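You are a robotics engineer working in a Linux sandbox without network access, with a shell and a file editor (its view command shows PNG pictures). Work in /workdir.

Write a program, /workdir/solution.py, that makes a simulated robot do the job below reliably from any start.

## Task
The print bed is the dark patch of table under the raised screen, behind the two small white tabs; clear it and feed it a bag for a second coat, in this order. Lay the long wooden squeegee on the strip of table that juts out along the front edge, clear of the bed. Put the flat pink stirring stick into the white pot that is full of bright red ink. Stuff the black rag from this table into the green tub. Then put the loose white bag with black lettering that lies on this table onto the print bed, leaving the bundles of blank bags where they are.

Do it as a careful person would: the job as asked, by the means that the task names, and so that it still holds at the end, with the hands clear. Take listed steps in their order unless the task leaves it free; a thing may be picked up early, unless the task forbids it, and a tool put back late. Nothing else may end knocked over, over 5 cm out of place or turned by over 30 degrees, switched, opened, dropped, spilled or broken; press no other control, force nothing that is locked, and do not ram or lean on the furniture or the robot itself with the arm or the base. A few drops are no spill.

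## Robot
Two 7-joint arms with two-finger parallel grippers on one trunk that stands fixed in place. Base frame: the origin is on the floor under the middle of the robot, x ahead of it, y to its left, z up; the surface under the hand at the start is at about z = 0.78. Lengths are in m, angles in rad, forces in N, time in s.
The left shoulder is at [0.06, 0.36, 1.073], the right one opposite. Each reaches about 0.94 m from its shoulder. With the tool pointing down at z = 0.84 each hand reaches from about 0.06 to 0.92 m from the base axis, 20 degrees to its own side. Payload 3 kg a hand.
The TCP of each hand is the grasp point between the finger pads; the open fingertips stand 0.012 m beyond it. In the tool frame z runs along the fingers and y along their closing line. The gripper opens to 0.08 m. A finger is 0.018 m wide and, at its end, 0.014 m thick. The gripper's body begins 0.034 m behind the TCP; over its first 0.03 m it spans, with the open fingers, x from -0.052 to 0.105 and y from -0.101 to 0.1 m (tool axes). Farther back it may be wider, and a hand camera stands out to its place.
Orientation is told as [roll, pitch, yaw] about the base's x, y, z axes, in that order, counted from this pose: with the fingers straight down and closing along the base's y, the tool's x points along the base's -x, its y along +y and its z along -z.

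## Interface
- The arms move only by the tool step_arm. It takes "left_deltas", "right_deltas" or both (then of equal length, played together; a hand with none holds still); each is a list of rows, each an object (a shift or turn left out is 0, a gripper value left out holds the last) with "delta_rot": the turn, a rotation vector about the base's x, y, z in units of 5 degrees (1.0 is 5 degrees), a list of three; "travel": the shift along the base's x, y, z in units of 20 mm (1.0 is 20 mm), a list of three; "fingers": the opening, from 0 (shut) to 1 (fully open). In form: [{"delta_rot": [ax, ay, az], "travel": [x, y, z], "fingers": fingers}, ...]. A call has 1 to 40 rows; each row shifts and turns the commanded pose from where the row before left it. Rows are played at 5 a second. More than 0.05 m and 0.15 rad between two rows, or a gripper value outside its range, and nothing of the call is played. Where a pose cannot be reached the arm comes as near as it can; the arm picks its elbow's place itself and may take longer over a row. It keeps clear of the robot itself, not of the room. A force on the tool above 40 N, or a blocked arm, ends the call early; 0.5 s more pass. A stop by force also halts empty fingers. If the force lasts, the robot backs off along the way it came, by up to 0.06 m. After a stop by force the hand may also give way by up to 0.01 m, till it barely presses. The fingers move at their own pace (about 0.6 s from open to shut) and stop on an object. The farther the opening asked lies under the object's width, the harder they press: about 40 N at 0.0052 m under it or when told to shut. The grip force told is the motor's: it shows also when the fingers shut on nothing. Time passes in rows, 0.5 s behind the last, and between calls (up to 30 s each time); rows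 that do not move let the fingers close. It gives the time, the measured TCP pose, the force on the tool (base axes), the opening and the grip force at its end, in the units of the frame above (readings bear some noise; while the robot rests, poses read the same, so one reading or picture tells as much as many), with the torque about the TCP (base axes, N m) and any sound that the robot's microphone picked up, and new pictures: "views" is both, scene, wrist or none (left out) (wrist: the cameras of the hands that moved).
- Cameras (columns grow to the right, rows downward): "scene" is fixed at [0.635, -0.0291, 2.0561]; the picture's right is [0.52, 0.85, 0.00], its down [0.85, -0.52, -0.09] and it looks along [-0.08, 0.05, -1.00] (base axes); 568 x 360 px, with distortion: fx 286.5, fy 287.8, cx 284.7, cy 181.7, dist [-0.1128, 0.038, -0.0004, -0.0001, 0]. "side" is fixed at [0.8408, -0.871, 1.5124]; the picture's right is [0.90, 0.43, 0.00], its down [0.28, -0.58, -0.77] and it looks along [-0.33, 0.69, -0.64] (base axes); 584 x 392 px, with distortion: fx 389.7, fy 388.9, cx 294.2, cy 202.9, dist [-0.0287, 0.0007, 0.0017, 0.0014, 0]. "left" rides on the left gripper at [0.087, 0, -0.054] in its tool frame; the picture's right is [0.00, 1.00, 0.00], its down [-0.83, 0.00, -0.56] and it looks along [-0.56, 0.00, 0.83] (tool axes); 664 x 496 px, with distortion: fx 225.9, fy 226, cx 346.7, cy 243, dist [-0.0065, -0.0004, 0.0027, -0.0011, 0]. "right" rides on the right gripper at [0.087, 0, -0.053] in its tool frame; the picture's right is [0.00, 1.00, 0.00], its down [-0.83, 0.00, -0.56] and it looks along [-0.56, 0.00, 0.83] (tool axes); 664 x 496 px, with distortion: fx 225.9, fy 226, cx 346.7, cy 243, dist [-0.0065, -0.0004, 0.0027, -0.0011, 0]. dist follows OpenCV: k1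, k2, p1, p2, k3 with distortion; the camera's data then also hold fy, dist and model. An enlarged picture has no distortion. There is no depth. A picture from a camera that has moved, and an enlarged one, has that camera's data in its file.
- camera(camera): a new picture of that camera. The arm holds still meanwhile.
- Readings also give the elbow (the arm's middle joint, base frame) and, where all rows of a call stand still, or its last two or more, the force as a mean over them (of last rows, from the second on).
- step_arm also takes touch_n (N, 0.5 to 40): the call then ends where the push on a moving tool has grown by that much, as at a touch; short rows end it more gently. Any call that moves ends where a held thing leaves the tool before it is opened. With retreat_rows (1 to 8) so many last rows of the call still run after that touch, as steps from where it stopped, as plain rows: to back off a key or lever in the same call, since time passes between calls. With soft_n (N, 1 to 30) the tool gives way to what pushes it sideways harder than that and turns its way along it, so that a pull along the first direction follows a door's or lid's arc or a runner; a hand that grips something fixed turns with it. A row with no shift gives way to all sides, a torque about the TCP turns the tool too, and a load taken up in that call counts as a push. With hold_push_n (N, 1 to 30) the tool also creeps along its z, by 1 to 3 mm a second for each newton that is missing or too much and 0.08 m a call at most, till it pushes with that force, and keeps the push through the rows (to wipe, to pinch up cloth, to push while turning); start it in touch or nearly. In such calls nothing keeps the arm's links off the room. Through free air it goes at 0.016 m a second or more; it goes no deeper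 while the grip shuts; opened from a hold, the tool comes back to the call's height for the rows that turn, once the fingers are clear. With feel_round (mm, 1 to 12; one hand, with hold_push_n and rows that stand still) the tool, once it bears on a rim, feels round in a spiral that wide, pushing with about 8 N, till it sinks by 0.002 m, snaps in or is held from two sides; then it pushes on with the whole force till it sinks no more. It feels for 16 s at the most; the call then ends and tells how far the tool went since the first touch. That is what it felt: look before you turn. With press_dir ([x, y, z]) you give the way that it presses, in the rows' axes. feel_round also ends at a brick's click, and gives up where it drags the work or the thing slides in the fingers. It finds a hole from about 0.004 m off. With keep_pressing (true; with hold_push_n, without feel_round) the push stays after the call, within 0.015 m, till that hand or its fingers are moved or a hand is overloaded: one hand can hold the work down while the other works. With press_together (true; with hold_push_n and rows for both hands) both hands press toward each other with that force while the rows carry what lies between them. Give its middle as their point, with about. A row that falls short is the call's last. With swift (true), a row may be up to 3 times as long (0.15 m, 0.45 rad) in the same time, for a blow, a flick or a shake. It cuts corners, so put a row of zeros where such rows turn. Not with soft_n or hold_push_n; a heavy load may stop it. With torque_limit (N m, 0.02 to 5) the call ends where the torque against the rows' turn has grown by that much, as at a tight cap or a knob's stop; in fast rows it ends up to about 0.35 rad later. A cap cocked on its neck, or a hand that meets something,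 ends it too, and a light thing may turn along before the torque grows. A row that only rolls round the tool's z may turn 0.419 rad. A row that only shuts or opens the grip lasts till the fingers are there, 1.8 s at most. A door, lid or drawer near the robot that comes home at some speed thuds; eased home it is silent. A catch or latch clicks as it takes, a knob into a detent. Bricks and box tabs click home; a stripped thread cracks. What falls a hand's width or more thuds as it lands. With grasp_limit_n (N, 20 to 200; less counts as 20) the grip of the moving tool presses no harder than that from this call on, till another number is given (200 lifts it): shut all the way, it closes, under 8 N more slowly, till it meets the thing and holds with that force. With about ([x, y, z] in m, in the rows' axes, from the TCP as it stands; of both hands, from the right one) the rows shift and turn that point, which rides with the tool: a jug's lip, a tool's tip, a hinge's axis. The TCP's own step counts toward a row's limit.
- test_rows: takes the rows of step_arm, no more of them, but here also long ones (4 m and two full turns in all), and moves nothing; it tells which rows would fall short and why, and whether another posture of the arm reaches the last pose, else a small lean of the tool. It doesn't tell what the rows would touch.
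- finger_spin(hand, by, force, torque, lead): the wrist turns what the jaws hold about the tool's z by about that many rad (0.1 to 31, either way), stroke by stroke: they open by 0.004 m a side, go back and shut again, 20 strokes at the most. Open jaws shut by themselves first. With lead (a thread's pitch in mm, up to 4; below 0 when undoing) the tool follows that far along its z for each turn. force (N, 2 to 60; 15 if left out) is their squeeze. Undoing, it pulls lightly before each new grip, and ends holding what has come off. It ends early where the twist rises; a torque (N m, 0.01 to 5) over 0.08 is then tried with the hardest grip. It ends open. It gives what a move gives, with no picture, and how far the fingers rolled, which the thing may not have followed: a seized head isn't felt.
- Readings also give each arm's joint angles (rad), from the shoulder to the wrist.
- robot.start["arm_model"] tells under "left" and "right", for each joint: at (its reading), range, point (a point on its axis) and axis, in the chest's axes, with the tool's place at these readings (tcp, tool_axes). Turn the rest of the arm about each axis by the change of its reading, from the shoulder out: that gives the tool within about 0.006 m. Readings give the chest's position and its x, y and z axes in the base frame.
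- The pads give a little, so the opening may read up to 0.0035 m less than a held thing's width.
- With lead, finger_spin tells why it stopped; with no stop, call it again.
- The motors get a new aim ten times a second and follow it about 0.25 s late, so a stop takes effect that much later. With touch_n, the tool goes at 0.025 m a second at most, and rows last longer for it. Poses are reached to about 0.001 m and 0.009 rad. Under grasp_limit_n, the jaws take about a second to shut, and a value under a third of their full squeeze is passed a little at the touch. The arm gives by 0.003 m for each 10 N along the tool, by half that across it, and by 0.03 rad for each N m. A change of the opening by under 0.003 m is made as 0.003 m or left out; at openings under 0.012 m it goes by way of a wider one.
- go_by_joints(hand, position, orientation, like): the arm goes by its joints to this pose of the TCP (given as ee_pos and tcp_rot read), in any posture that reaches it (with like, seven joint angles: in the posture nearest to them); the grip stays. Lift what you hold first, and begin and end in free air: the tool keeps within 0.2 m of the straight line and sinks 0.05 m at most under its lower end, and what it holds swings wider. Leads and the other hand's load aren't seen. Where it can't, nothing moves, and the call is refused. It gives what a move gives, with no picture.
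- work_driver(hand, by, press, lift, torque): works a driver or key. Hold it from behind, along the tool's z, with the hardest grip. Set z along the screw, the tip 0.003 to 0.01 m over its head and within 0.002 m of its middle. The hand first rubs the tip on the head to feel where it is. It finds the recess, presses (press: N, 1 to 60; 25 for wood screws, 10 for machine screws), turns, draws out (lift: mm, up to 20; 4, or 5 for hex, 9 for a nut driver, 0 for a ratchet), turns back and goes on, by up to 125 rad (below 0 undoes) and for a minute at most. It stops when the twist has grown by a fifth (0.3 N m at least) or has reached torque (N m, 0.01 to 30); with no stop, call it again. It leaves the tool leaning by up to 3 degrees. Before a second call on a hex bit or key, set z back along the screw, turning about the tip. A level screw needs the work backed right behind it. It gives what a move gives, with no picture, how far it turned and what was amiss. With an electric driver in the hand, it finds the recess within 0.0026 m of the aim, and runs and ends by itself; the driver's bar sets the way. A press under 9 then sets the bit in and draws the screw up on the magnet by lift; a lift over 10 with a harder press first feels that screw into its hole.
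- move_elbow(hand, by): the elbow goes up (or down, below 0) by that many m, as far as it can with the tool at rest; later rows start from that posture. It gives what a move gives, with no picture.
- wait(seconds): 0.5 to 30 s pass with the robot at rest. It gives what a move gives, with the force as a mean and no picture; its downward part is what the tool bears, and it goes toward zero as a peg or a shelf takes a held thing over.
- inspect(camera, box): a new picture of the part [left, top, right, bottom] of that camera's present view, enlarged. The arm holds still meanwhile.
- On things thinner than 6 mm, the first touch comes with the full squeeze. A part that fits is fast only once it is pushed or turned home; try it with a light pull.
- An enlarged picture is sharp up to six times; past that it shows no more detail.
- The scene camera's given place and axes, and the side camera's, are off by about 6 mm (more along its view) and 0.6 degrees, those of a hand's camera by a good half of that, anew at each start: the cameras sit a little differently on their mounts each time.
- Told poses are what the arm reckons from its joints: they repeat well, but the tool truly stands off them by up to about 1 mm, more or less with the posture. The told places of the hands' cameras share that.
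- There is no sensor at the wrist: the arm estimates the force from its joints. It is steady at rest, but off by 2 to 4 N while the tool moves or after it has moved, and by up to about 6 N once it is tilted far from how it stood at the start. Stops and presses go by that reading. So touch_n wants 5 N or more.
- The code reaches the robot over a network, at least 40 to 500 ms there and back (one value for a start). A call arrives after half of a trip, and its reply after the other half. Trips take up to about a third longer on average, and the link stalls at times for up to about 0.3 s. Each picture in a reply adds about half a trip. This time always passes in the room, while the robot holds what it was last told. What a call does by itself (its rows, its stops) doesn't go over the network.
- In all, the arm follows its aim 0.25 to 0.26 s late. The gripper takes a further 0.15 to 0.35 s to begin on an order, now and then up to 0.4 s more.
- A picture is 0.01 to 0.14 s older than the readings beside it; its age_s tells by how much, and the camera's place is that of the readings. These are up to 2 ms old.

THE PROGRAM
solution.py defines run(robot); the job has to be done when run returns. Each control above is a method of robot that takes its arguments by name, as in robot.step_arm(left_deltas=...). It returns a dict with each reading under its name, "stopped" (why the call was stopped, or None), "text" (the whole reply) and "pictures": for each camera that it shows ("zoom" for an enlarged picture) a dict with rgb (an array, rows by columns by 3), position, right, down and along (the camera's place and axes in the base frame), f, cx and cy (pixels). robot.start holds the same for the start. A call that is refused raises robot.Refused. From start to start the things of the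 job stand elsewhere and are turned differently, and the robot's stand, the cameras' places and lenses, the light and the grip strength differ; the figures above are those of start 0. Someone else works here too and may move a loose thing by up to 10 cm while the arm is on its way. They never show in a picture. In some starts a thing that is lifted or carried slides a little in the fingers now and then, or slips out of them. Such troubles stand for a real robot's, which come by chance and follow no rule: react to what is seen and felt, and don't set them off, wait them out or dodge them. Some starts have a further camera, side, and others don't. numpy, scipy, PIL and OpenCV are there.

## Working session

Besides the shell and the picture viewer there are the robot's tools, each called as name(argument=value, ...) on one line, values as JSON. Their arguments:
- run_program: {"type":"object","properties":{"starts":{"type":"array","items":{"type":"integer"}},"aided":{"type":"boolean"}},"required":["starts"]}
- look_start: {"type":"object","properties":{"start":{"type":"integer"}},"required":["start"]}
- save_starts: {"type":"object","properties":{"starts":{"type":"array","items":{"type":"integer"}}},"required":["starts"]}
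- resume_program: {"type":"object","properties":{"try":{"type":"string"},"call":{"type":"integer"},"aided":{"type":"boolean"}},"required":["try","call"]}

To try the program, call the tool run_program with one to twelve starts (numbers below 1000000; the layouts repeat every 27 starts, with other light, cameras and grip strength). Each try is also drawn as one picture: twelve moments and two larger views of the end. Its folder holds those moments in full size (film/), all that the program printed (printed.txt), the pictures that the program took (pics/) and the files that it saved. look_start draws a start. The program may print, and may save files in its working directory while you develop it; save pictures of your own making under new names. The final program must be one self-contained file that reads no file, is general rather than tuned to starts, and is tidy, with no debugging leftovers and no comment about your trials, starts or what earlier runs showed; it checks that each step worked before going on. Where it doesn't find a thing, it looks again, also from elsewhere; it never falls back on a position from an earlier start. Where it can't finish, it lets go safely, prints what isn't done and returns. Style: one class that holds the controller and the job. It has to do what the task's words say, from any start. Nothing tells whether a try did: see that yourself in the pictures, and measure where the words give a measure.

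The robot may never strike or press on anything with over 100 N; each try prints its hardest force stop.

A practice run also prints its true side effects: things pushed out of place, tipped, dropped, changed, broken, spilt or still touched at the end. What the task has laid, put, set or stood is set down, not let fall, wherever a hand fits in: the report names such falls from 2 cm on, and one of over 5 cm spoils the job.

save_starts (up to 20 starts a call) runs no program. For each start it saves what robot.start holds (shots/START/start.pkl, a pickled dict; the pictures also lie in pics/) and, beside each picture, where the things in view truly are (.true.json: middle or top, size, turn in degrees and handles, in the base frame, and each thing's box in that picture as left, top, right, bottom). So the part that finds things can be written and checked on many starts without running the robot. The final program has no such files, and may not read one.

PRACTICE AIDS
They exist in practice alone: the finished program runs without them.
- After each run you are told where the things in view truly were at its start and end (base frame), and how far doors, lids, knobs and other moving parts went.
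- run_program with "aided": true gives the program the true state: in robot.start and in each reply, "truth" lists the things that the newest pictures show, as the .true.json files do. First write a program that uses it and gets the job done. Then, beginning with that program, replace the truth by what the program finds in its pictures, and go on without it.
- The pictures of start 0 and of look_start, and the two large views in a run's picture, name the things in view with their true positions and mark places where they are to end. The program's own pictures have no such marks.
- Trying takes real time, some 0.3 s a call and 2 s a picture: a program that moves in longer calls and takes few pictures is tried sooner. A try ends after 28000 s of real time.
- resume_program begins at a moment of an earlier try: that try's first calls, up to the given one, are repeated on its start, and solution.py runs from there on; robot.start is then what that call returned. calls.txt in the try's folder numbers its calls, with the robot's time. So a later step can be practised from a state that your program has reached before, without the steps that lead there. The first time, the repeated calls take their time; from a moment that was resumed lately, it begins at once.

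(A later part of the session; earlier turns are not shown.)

```bash
cd /workdir; wc -l dev/src/*.py; cat dev/src/a_head.py
```

```text
  231 dev/src/a_head.py
  323 dev/src/b_sight.py
  252 dev/src/c_motion.py
  158 dev/src/d_look.py
  551 dev/src/e_job.py
 1515 total
"""Clears the print bed of a screen-printing table and feeds it a bag for a second coat.

Things are found by fitting their shapes to the pictures: roughly from afar, then with the hand's
own camera just before the hand acts. Every step is checked in a new picture and repeated if need
be. Poses are 4 x 4 matrices in the base frame; lengths are in m and angles in rad.
"""
from contextlib import suppress
from itertools import product

import cv2
import numpy as np
from scipy.spatial.transform import Rotation

PI, DEG = np.pi, np.pi / 180
TABLE_Z = 0.78

# The table in its own frame: origin in the middle of the print bed, x toward the screen.
# Areas are (x from, x to, y from, y to); fixtures add the height to keep above.
BED = (-0.205, 0.205, -0.285, 0.285)
TABS = ((-0.2025, -0.126), (-0.2005, 0.116))
TAB_ROW = (-0.5, -0.195, -0.15, 0.14, 0.5)          # the bag would catch on the tabs in here
LANE = 0.025                                        # so it is led in this much farther back
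STRIP = (-0.537, -0.297, -1.147, 0.243)
TOP = ((-0.54, 0.37, -1.155, 0.245), (-0.4, 0.37, 0.24, 1.0))
BUNDLE = (-0.19, 0.23, 0.37, 0.95, 0.04)
FIXTURES = (BUNDLE,
            (0.275, 0.50, -0.32, 0.30, 0.75),       # raised screen
            (-0.07, 0.37, -1.15, -0.35, 0.25),      # bottles and tool tin
            (-0.26, -0.07, -0.75, -0.41, 0.12),     # cans and pots
            (-1.50, 0.50, 1.10, 1.60, 0.50))        # drying rack
OVERLOOKS = ((-0.2, -0.05), (-0.3, -0.3), (-0.2, 0.3), (-0.08, -0.05))

# The things: length, width and height, or the radii at rim and foot and the height.
SQUEEGEE = (0.295, 0.024, 0.082)
STICK = (0.17, 0.028, 0.007)
RAG = (0.15, 0.12, 0.02)
BAG = (0.556, 0.392, 0.0)
POT = (0.043, 0.037, 0.095)
TUB = (0.069, 0.052, 0.11)

# The robot.
SIDE = {"left": 1, "right": -1}
SHOULDER = {hand: np.array([0.06, 0.36 * side, 1.073]) for hand, side in SIDE.items()}
UPPER_ARM, FOREARM, WRIST_BACK, WRIST_ASIDE = 0.327, 0.393, 0.207, 0.088
SPAN = (0.26, 0.702)                                # usable distance from shoulder to wrist
YAW_RANGE = 168 * DEG                               # to either side of the hand's middle yaw
DOWN = np.diag([-1.0, 1.0, -1.0, 1.0])
OPEN, STICK_OPENING, FINGERTIP = 0.08, 0.05, 0.012
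CAMERA = np.array([0.087, 0.0, -0.054])
HAND_POINTS = np.array(
    [(x * half, y, z) for x, y, (half, z) in product(
        (-1, 0, 1), np.linspace(-0.1, 0.1, 7), ((0.022, -0.034), (0.03, -0.07), (0.03, -0.125)))]
    + list(product((0.068, 0.105), (-0.022, 0.022), (-0.034, -0.075)))
    + list(product((-0.052,), (-0.025, 0.025), (-0.05, -0.12))))
ARM_RADII = np.array([0.05, 0.06, 0.085, 0.07, 0.07])


class Setback(Exception):
    """A step did not go as planned and has to be begun anew."""


def shift(x=0.0, y=0.0, z=0.0):
    pose = np.eye(4)
    pose[:3, 3] = x, y, z
    return pose


def turn(axis, angle):
    pose = np.eye(4)
    i, j = {"x": (1, 2), "y": (2, 0), "z": (0, 1)}[axis]
    pose[i, i] = pose[j, j] = np.cos(angle)
    pose[j, i], pose[i, j] = np.sin(angle), -np.sin(angle)
    return pose


def frame(x, y, yaw=0.0, z=0.0):
    return shift(x, y, z) @ turn("z", yaw)


def tool(x, y, z, yaw, lean=0.0):
    """A TCP pose whose camera looks along yaw; a positive lean lifts the camera."""
    return frame(x, y, yaw, z) @ turn("y", lean) @ DOWN


def touching(x, y, yaw, lean):
    """A TCP pose with the fingertips just on the table."""
    return tool(x, y, FINGERTIP * np.cos(lean) + 0.009 * abs(np.sin(lean)) + 0.001, yaw, lean)


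def raised(pose, by):
    return shift(z=by) @ pose


def relative(base, pose):
    return np.linalg.inv(base) @ pose


def yaw_of(pose):
    return np.arctan2(pose[..., 1, 0], pose[..., 0, 0])


def wrap(angle):
    return (angle + PI) % (2 * PI) - PI


def gap(a, b):
    """The distance and the angle between two poses."""
    step = relative(a, b)
    return np.linalg.norm(step[:3, 3]), np.arccos(np.clip((np.trace(step) - 2) / 2, -1, 1))


def carried(poses, points):
    """Points given in the frame of one or many poses, in the base frame."""
    return points @ np.swapaxes(poses[..., :3, :3], -1, -2) + poses[..., None, :3, 3]


def grid(*axes):
    return np.array(list(product(*(np.atleast_1d(axis) for axis in axes))), float)


def spread(half, count):
    return np.linspace(-half, half, count)


def fingertips(opening=OPEN):
    inner, outer = opening / 2, opening / 2 + 0.014
    return grid(spread(0.009, 2), (-outer, -inner, inner, outer), FINGERTIP)


def within(area, points, margin=0.0):
    x, y = points[..., 0], points[..., 1]
    return ((x > area[0] + margin) & (x < area[1] - margin)
            & (y > area[2] + margin) & (y < area[3] - margin))


def within_any(areas, points):
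    return np.any([within(area, points) for area in areas], 0)


def cheapest(options):
    return sorted(options, key=lambda option: option[0])


def clearance(points, blocks):
    """Distance from points to the nearest upright block (x, y, yaw, half sides, rounding, top)."""
    x, y, yaw, half_x, half_y, rounding, top = blocks.T
    dx, dy = points[..., 0, None] - x, points[..., 1, None] - y
    along = np.abs(dx * np.cos(yaw) + dy * np.sin(yaw)) - half_x
    across = np.abs(dy * np.cos(yaw) - dx * np.sin(yaw)) - half_y
    aside = (np.hypot(np.maximum(along, 0), np.maximum(across, 0))
             + np.minimum(np.maximum(along, across), 0) - rounding)
    above = points[..., 2, None] - top
    return (np.hypot(np.maximum(aside, 0), np.maximum(above, 0))
            + np.minimum(np.maximum(aside, above), 0)).min(-1)


def arm_shape(hand, poses):
    """The middles of the balls that cover wrist and forearm, and the shoulder-to-wrist distance."""
    tcp, axis = poses[..., :3, 3], poses[..., :3, 2]
    back = tcp - WRIST_BACK * axis
    inward = SHOULDER[hand] - back + (0, 0, 0.1)
    inward -= (inward * axis).sum(-1, keepdims=True) * axis
    wrist = back + WRIST_ASIDE * inward / np.linalg.norm(inward, axis=-1, keepdims=True)
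    line = wrist - SHOULDER[hand]
    span = np.linalg.norm(line, axis=-1, keepdims=True)
    line = line / span
    upward = (0, 0, 1) - line[..., 2:] * line
    upward /= np.linalg.norm(upward, axis=-1, keepdims=True)
    ahead = np.clip((span ** 2 + UPPER_ARM ** 2 - FOREARM ** 2) / (2 * span), -UPPER_ARM, UPPER_ARM)
    elbow = SHOULDER[hand] + ahead * line + np.sqrt(UPPER_ARM ** 2 - ahead ** 2) * upward
    balls = (tcp - 0.15 * axis, back, wrist, 0.75 * wrist + 0.25 * elbow, (wrist + elbow) / 2)
    return np.stack(balls, -2), span[..., 0]


def to_polar(hand, poses):
    """Radius, bearing and height about the shoulder, yaw from the wrist's middle, and tilt."""
    offset, axis = poses[..., :3, 3] - SHOULDER[hand], poses[..., :3, 2]
    bearing = np.arctan2(offset[..., 1], offset[..., 0])
    tilt = np.cross((0, 0, -1), axis)
    sine = np.linalg.norm(tilt, axis=-1, keepdims=True)
    tilt *= np.arctan2(sine, -axis[..., 2:]) / np.maximum(sine, 1e-9)
    upright = Rotation.from_rotvec(-tilt).as_matrix() @ poses[..., :3, :3] @ DOWN[:3, :3]
    yaw = wrap(yaw_of(upright) - bearing + SIDE[hand] * PI / 4)
    return np.stack([np.hypot(offset[..., 0], offset[..., 1]), bearing, offset[..., 2], yaw,
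                     tilt[..., 0], tilt[..., 1]], -1)


def from_polar(hand, polar):
    radius, bearing, height, yaw, tilt_x, tilt_y = polar.T
    zero = np.zeros_like(yaw)
    tilt = Rotation.from_rotvec(np.stack([tilt_x, tilt_y, zero], -1))
    swing = Rotation.from_rotvec(np.stack([zero, zero, yaw + bearing - SIDE[hand] * PI / 4], -1))
    poses = np.tile(np.eye(4), (len(polar), 1, 1))
    poses[:, :3, :3] = (tilt * swing).as_matrix() @ DOWN[:3, :3]
    poses[:, :3, 3] = SHOULDER[hand] + np.stack(
        [radius * np.cos(bearing), radius * np.sin(bearing), height], -1)
    return poses


def sweep(hand, stops, step, swing):
    """The poses of a move through the stops that arcs round the shoulder and spares the wrist."""
    polar = to_polar(hand, np.array(stops))
    path = [polar[:1]]
    for a, b in zip(polar, polar[1:]):
        d = b - a
        length = np.linalg.norm([d[0], d[1] * max(a[0], b[0]), d[2]])
        angle = np.linalg.norm([d[3] + d[1], d[4], d[5]])
        count = int(np.ceil(max(length / step, angle / swing, 1)))
        path.append(np.linspace(a, b, count + 1)[1:])
    return from_polar(hand, np.vstack(path))


def strain(hand, poses):
    """How near poses come to the limits of the arm: 0 at ease, infinite beyond them."""
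    span, yaw = arm_shape(hand, poses)[1], np.abs(to_polar(hand, poses)[..., 3])
    cost = (np.maximum(span - SPAN[1] + 0.025, 0) / 0.025) ** 2
    cost = cost + (np.maximum(SPAN[0] + 0.06 - span, 0) / 0.06) ** 2
    cost = cost + (np.maximum(yaw - YAW_RANGE + 0.6, 0) / 0.6) ** 2
    return np.where((span < SPAN[0]) | (span > SPAN[1]) | (yaw > YAW_RANGE), np.inf, cost)


def drawn_in(hand, pose):
    """The pose, moved toward or away from the shoulder till the arm reaches it with ease."""
    outward = (pose[:3, 3] - SHOULDER[hand]) * (1, 1, 0)
    outward /= np.linalg.norm(outward)
    for _ in range(4):
        span = arm_shape(hand, pose)[1]
        pose = shift(*outward * (np.clip(span, SPAN[0] + 0.02, SPAN[1] - 0.008) - span)) @ pose
    return pose
```

```bash
cd /workdir; cat dev/src/c_motion.py
```

```text
class PrintBedJob:
    """The controller of the two arms and the job that it does."""

    def __init__(self, robot):
        self.robot = robot
        self.reading = dict(robot.start)
        self.table = None
        self.scene_correction = np.eye(4)
        self.at = {}            # the frame of each thing that rests on the table
        self.upright = True     # whether the squeegee stands on its blade
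        self.dipped = False     # whether the stick stands in the pot, leaning along the pot's x
        self.holding = {}       # for each hand that holds a thing, that thing's points
        self.last_grasp = None
        self.strokes_left = 10  # how often the bag may still be drawn over the table

    # ------------------------------------------------------------------ moving

    def call(self, control, **arguments):
        try:
            reply = getattr(self.robot, control)(**arguments)
        except self.robot.Refused as refusal:
            raise Setback(f"{control} was refused: {refusal}")
        self.reading.update(reply)
        return reply

    def pose(self, hand):
        pose = shift(*self.reading[hand + "_ee_pos"])
        pose[:3, :3] = Rotation.from_euler("xyz", self.reading[hand + "_tcp_rot"]).as_matrix()
        return pose @ DOWN

    def width(self, hand):
        return self.reading[hand + "_width"]

    @staticmethod
    def rows(poses):
        travel = np.diff(poses[:, :3, 3], axis=0) / 0.02
        turns = poses[1:, :3, :3] @ np.swapaxes(poses[:-1, :3, :3], 1, 2)
        turns = Rotation.from_matrix(turns).as_rotvec() / (5 * DEG)
        return [{"travel": t.tolist(), "delta_rot": r.tolist()} for t, r in zip(travel, turns)]

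    def play(self, hand, stops, step, swing, opening=None, **options):
        """Moves through the stops; tells whether the move ran to its end."""
        rows = self.rows(sweep(hand, [self.pose(hand), *stops], step, swing))
        if opening is not None:
            rows[0]["fingers"] = opening / OPEN
        for part in np.array_split(rows, -(-len(rows) // 40)):
            stopped = self.call("step_arm", **{hand + "_deltas": list(part)}, **options)["stopped"]
            if stopped and "left the tool" in stopped and hand in self.holding:
                self.lose(hand)
            if stopped:
                return False
        return True

    def move(self, hand, *stops, step=0.045, opening=None, **options):
        if hand in self.holding:
            step = min(step, 0.03)
        ended = self.play(hand, stops, step, min(0.14, 5 * step), opening, **options)
        distance, angle = gap(self.pose(hand), stops[-1])
        if not ended or distance > 0.012 or angle > 0.08:
            raise Setback(f"the {hand} hand did not get where it was to go")

    def feel(self, hand, goal, force=6.0):
        """Goes slowly toward goal till the hand meets something; tells how far short it ends."""
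        for _ in range(4):
            before = self.pose(hand)
            step = 0.002 if gap(before, goal)[0] < 0.06 else 0.003
            if self.play(hand, [goal], step, 0.03, touch_n=force):
                break
            if gap(before, self.pose(hand))[0] < 0.002:
                break
        return gap(self.pose(hand), goal)[0]

    def fingers(self, hand, *openings):
        rows = [{"fingers": float(opening) / OPEN} for opening in openings]
        self.call("step_arm", **{hand + "_deltas": rows})
        return self.width(hand)

    def block(self, x0, x1, y0, y1, height):
        x, y, top, _ = self.table @ ((x0 + x1) / 2, (y0 + y1) / 2, height, 1)
        return x, y, yaw_of(self.table), (x1 - x0) / 2, (y1 - y0) / 2, 0, top

    def blocks(self, skip=()):
        """What the hands must keep clear of, but for the things named in skip."""
        blocks = [(*shoulder[:2], 0, 0, 0, 0.1, 1.15) for shoulder in SHOULDER.values()]
        blocks += [self.block(*fixture) for fixture in FIXTURES if self.table is not None]
        length, thickness, height = SQUEEGEE
        if not self.upright:
            thickness, height = height, thickness
        sizes = {"squeegee": (length / 2, thickness / 2, 0, height),
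                 "stick": (STICK[0] / 2, STICK[1] / 2, 0, STICK[2]),
                 "rag": (RAG[0] / 2, RAG[1] / 2, 0, RAG[2]),
                 "pot": (0, 0, POT[0], POT[2]),
                 "tub": (0, 0, TUB[0], TUB[2])}
        for name, (half_x, half_y, rounding, height) in sizes.items():
            if name in self.at and name not in skip:
                pose = self.at[name]
                blocks.append((*pose[:2, 3], yaw_of(pose), half_x, half_y, rounding,
                               TABLE_Z + height))
        if self.dipped and "pot" in self.at:
            pose = self.at["pot"] @ shift(0.04)
            blocks.append((*pose[:2, 3], yaw_of(pose), 0.03, 0, 0.02, TABLE_Z + 0.15))
        return np.array(blocks)

    def room(self, hand, poses, load=None, skip=(), opening=OPEN):
        """The least distance of arm, hand and load from all else, for each of the poses.

        Fingers and load may touch the table and the things named in skip.
        """
        blocks = self.blocks()
        body = carried(poses, HAND_POINTS)
        balls = arm_shape(hand, poses)[0]
        ends = fingertips(opening) if load is None else np.vstack([fingertips(opening), load])
        return np.min([clearance(body, blocks).min(-1),
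                       body[..., 2].min(-1) - TABLE_Z,
                       (clearance(balls, blocks[len(SHOULDER):]) - ARM_RADII).min(-1),
                       (balls[..., 2] - TABLE_Z - ARM_RADII).min(-1),
                       clearance(carried(poses, ends), self.blocks(skip)).min(-1)], 0)

    def route(self, hand, start, goal, load=None, detours=0):
        """The lowest free way from start to goal, as (cost, stops), or None."""
        needed = min(0.025, self.room(hand, np.array([start, goal]), load).min() - 0.002)
        a, b = to_polar(hand, np.array([start, goal]))
        offsets = np.random.default_rng(0).normal(size=(detours, 6)) * (0.1, 0.25, 0, 0.6, 0, 0)
        middles = from_polar(hand, (a + b) / 2 + np.vstack([np.zeros(6), offsets]))
        ways = [[]] + [[drawn_in(hand, middle)] for middle in middles]
        for height in (0.95, 1.0, 1.05, 1.1, 1.2):
            ways.append([drawn_in(hand, raised(pose, max(height - pose[2, 3], 0)))
                         for pose in (start, middles[0], goal)])
        best = None
        for way in ways:
            poses = sweep(hand, [start, *way, goal], 0.03, 0.15)
            rise = poses[:, 2, 3].max() - max(start[2, 3], goal[2, 3])
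            cost = 0.015 * len(poses) + 4 * rise
            if best and cost >= best[0]:
                continue
            span = arm_shape(hand, poses)[1]
            if (span.min() > min(SPAN[0], span[0]) - 0.01
                    and span.max() < max(SPAN[1], span[0]) + 0.002
                    and np.abs(to_polar(hand, poses[1:])[:, 3]).max() < YAW_RANGE + 0.1
                    and self.room(hand, poses, load).min() >= needed):
                best = cost, [*way, goal]
        return best

    def go_elbow_up(self, hand, goal):
        """Goes to goal by the joints, into the posture that has the elbow above the arm."""
        joints, side = self.reading[hand + "_joint angles"], SIDE[hand]
        _, bearing, _, yaw, _, _ = to_polar(hand, goal)
        like = [-side * bearing, joints[1] * np.cos(joints[2]), 0, max(joints[3], 0.9), 0,
                joints[5], side * yaw - PI / 4]
        orientation = Rotation.from_matrix((goal @ DOWN)[:3, :3]).as_euler("xyz")
        self.call("go_by_joints", hand=hand, position=goal[:3, 3].tolist(),
                  orientation=orientation.tolist(), like=[float(angle) for angle in like])

    def unwind(self, hand):
        """Sets an empty arm's posture right if it has drifted, given room for the hand to sway."""
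        pose, drift = self.pose(hand), abs(self.reading[hand + "_joint angles"][2])
        sway = np.interp(drift, (0.7, 1.5), (0.03, 0.12))
        if (drift > 0.4 and hand not in self.holding and pose[2, 3] > TABLE_Z + 0.08
                and self.room(hand, pose[None])[0] > sway):
            with suppress(Setback):
                self.go_elbow_up(hand, pose)

    def can_follow(self, hand, first, *stops):
        """Whether there is a free way to first, and the robot finds all the stops in reach."""
        self.make_way_for(hand)
        self.unwind(hand)
        way = self.route(hand, self.pose(hand), first, self.holding.get(hand))
        if way is None:
            return False
        stops = [self.pose(hand), *way[1], *stops]
        poses = sweep(hand, stops, 0.08, 0.3)
        if len(poses) > 41:
            poses = sweep(hand, stops, 0.2, 0.7)
        try:
            reply = self.call("test_rows", **{hand + "_deltas": self.rows(poses)[:40]})
        except Setback:
            return True
        return "fall short" not in reply["text"]

    def travel(self, hand, goal, opening=None, detours=0):
        self.unwind(hand)
        way = self.route(hand, self.pose(hand), goal, self.holding.get(hand), detours)
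        if way is None:
            raise Setback(f"there is no free way for the {hand} hand")
        self.move(hand, *way[1], opening=opening)
        self.unwind(hand)

    @staticmethod
    def rest_pose(hand):
        return tool(0.27, 0.6 * SIDE[hand], 1.24, -0.45 * SIDE[hand])

    def park(self, *hands):
        """Takes the hands (both if none is named) aside, to where they overlook the table."""
        for hand in hands or SIDE:
            if gap(self.pose(hand), self.rest_pose(hand))[0] < 0.02:
                continue
            if self.table is None:
                self.move(hand, raised(self.pose(hand), 0.05), self.rest_pose(hand))
            else:
                self.travel(hand, self.rest_pose(hand), opening=OPEN)

    def make_way_for(self, hand):
        self.park(*(other for other in SIDE if other != hand))

    def take(self, hand, name, points, least, most):
        """Shuts the fingers on a thing and notes its points in the tool's frame."""
        width = self.fingers(hand, 0)
        if not least < width < most:
            self.fingers(hand, OPEN)
            raise Setback(f"the fingers did not get hold of the {name}")
        self.last_grasp = self.pose(hand)
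        in_hand = relative(self.last_grasp, self.at.pop(name))
        self.holding[hand] = carried(in_hand, points)
        return in_hand

    def lose(self, hand):
        del self.holding[hand]
        raise Setback(f"what the {hand} hand held has slipped out of it")

    def check_hold(self, hand, least):
        if self.width(hand) < least:
            self.lose(hand)

    def release(self, hand, opening):
        """Opens the fingers gently, so that the thing settles between them."""
        self.move(hand, raised(self.pose(hand), 0.001))
        self.fingers(hand, *np.arange(self.width(hand), opening, 0.008)[1:], *[opening] * 3)
        del self.holding[hand]

    def let_go(self):
        """Puts back what a hand still holds, or else sets it down, and takes both hands clear."""
        for hand, load in list(self.holding.items()):
            way = self.route(hand, self.pose(hand), raised(self.last_grasp, 0.06), load, detours=30)
            if way:
                self.play(hand, way[1], 0.03, 0.14)
            self.feel(hand, raised(self.pose(hand), TABLE_Z - self.pose(hand)[2, 3]))
            self.release(hand, OPEN)
        for hand in SIDE:
            pose = self.pose(hand)
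            if pose[2, 3] < 1.0:
                back = pose @ shift(z=-0.05)
                self.play(hand, [back, drawn_in(hand, raised(back, 0.08))], 0.02, 0.1)
        for hand in SIDE:
            try:
                self.park(hand)
            except Setback:
                pose = self.pose(hand)
                self.play(hand, [drawn_in(hand, raised(pose, max(1.15 - pose[2, 3], 0)))], 0.02, 0.1)
                if self.pose(hand)[2, 3] < 1.05:
                    raise
                self.go_elbow_up(hand, self.rest_pose(hand))
```

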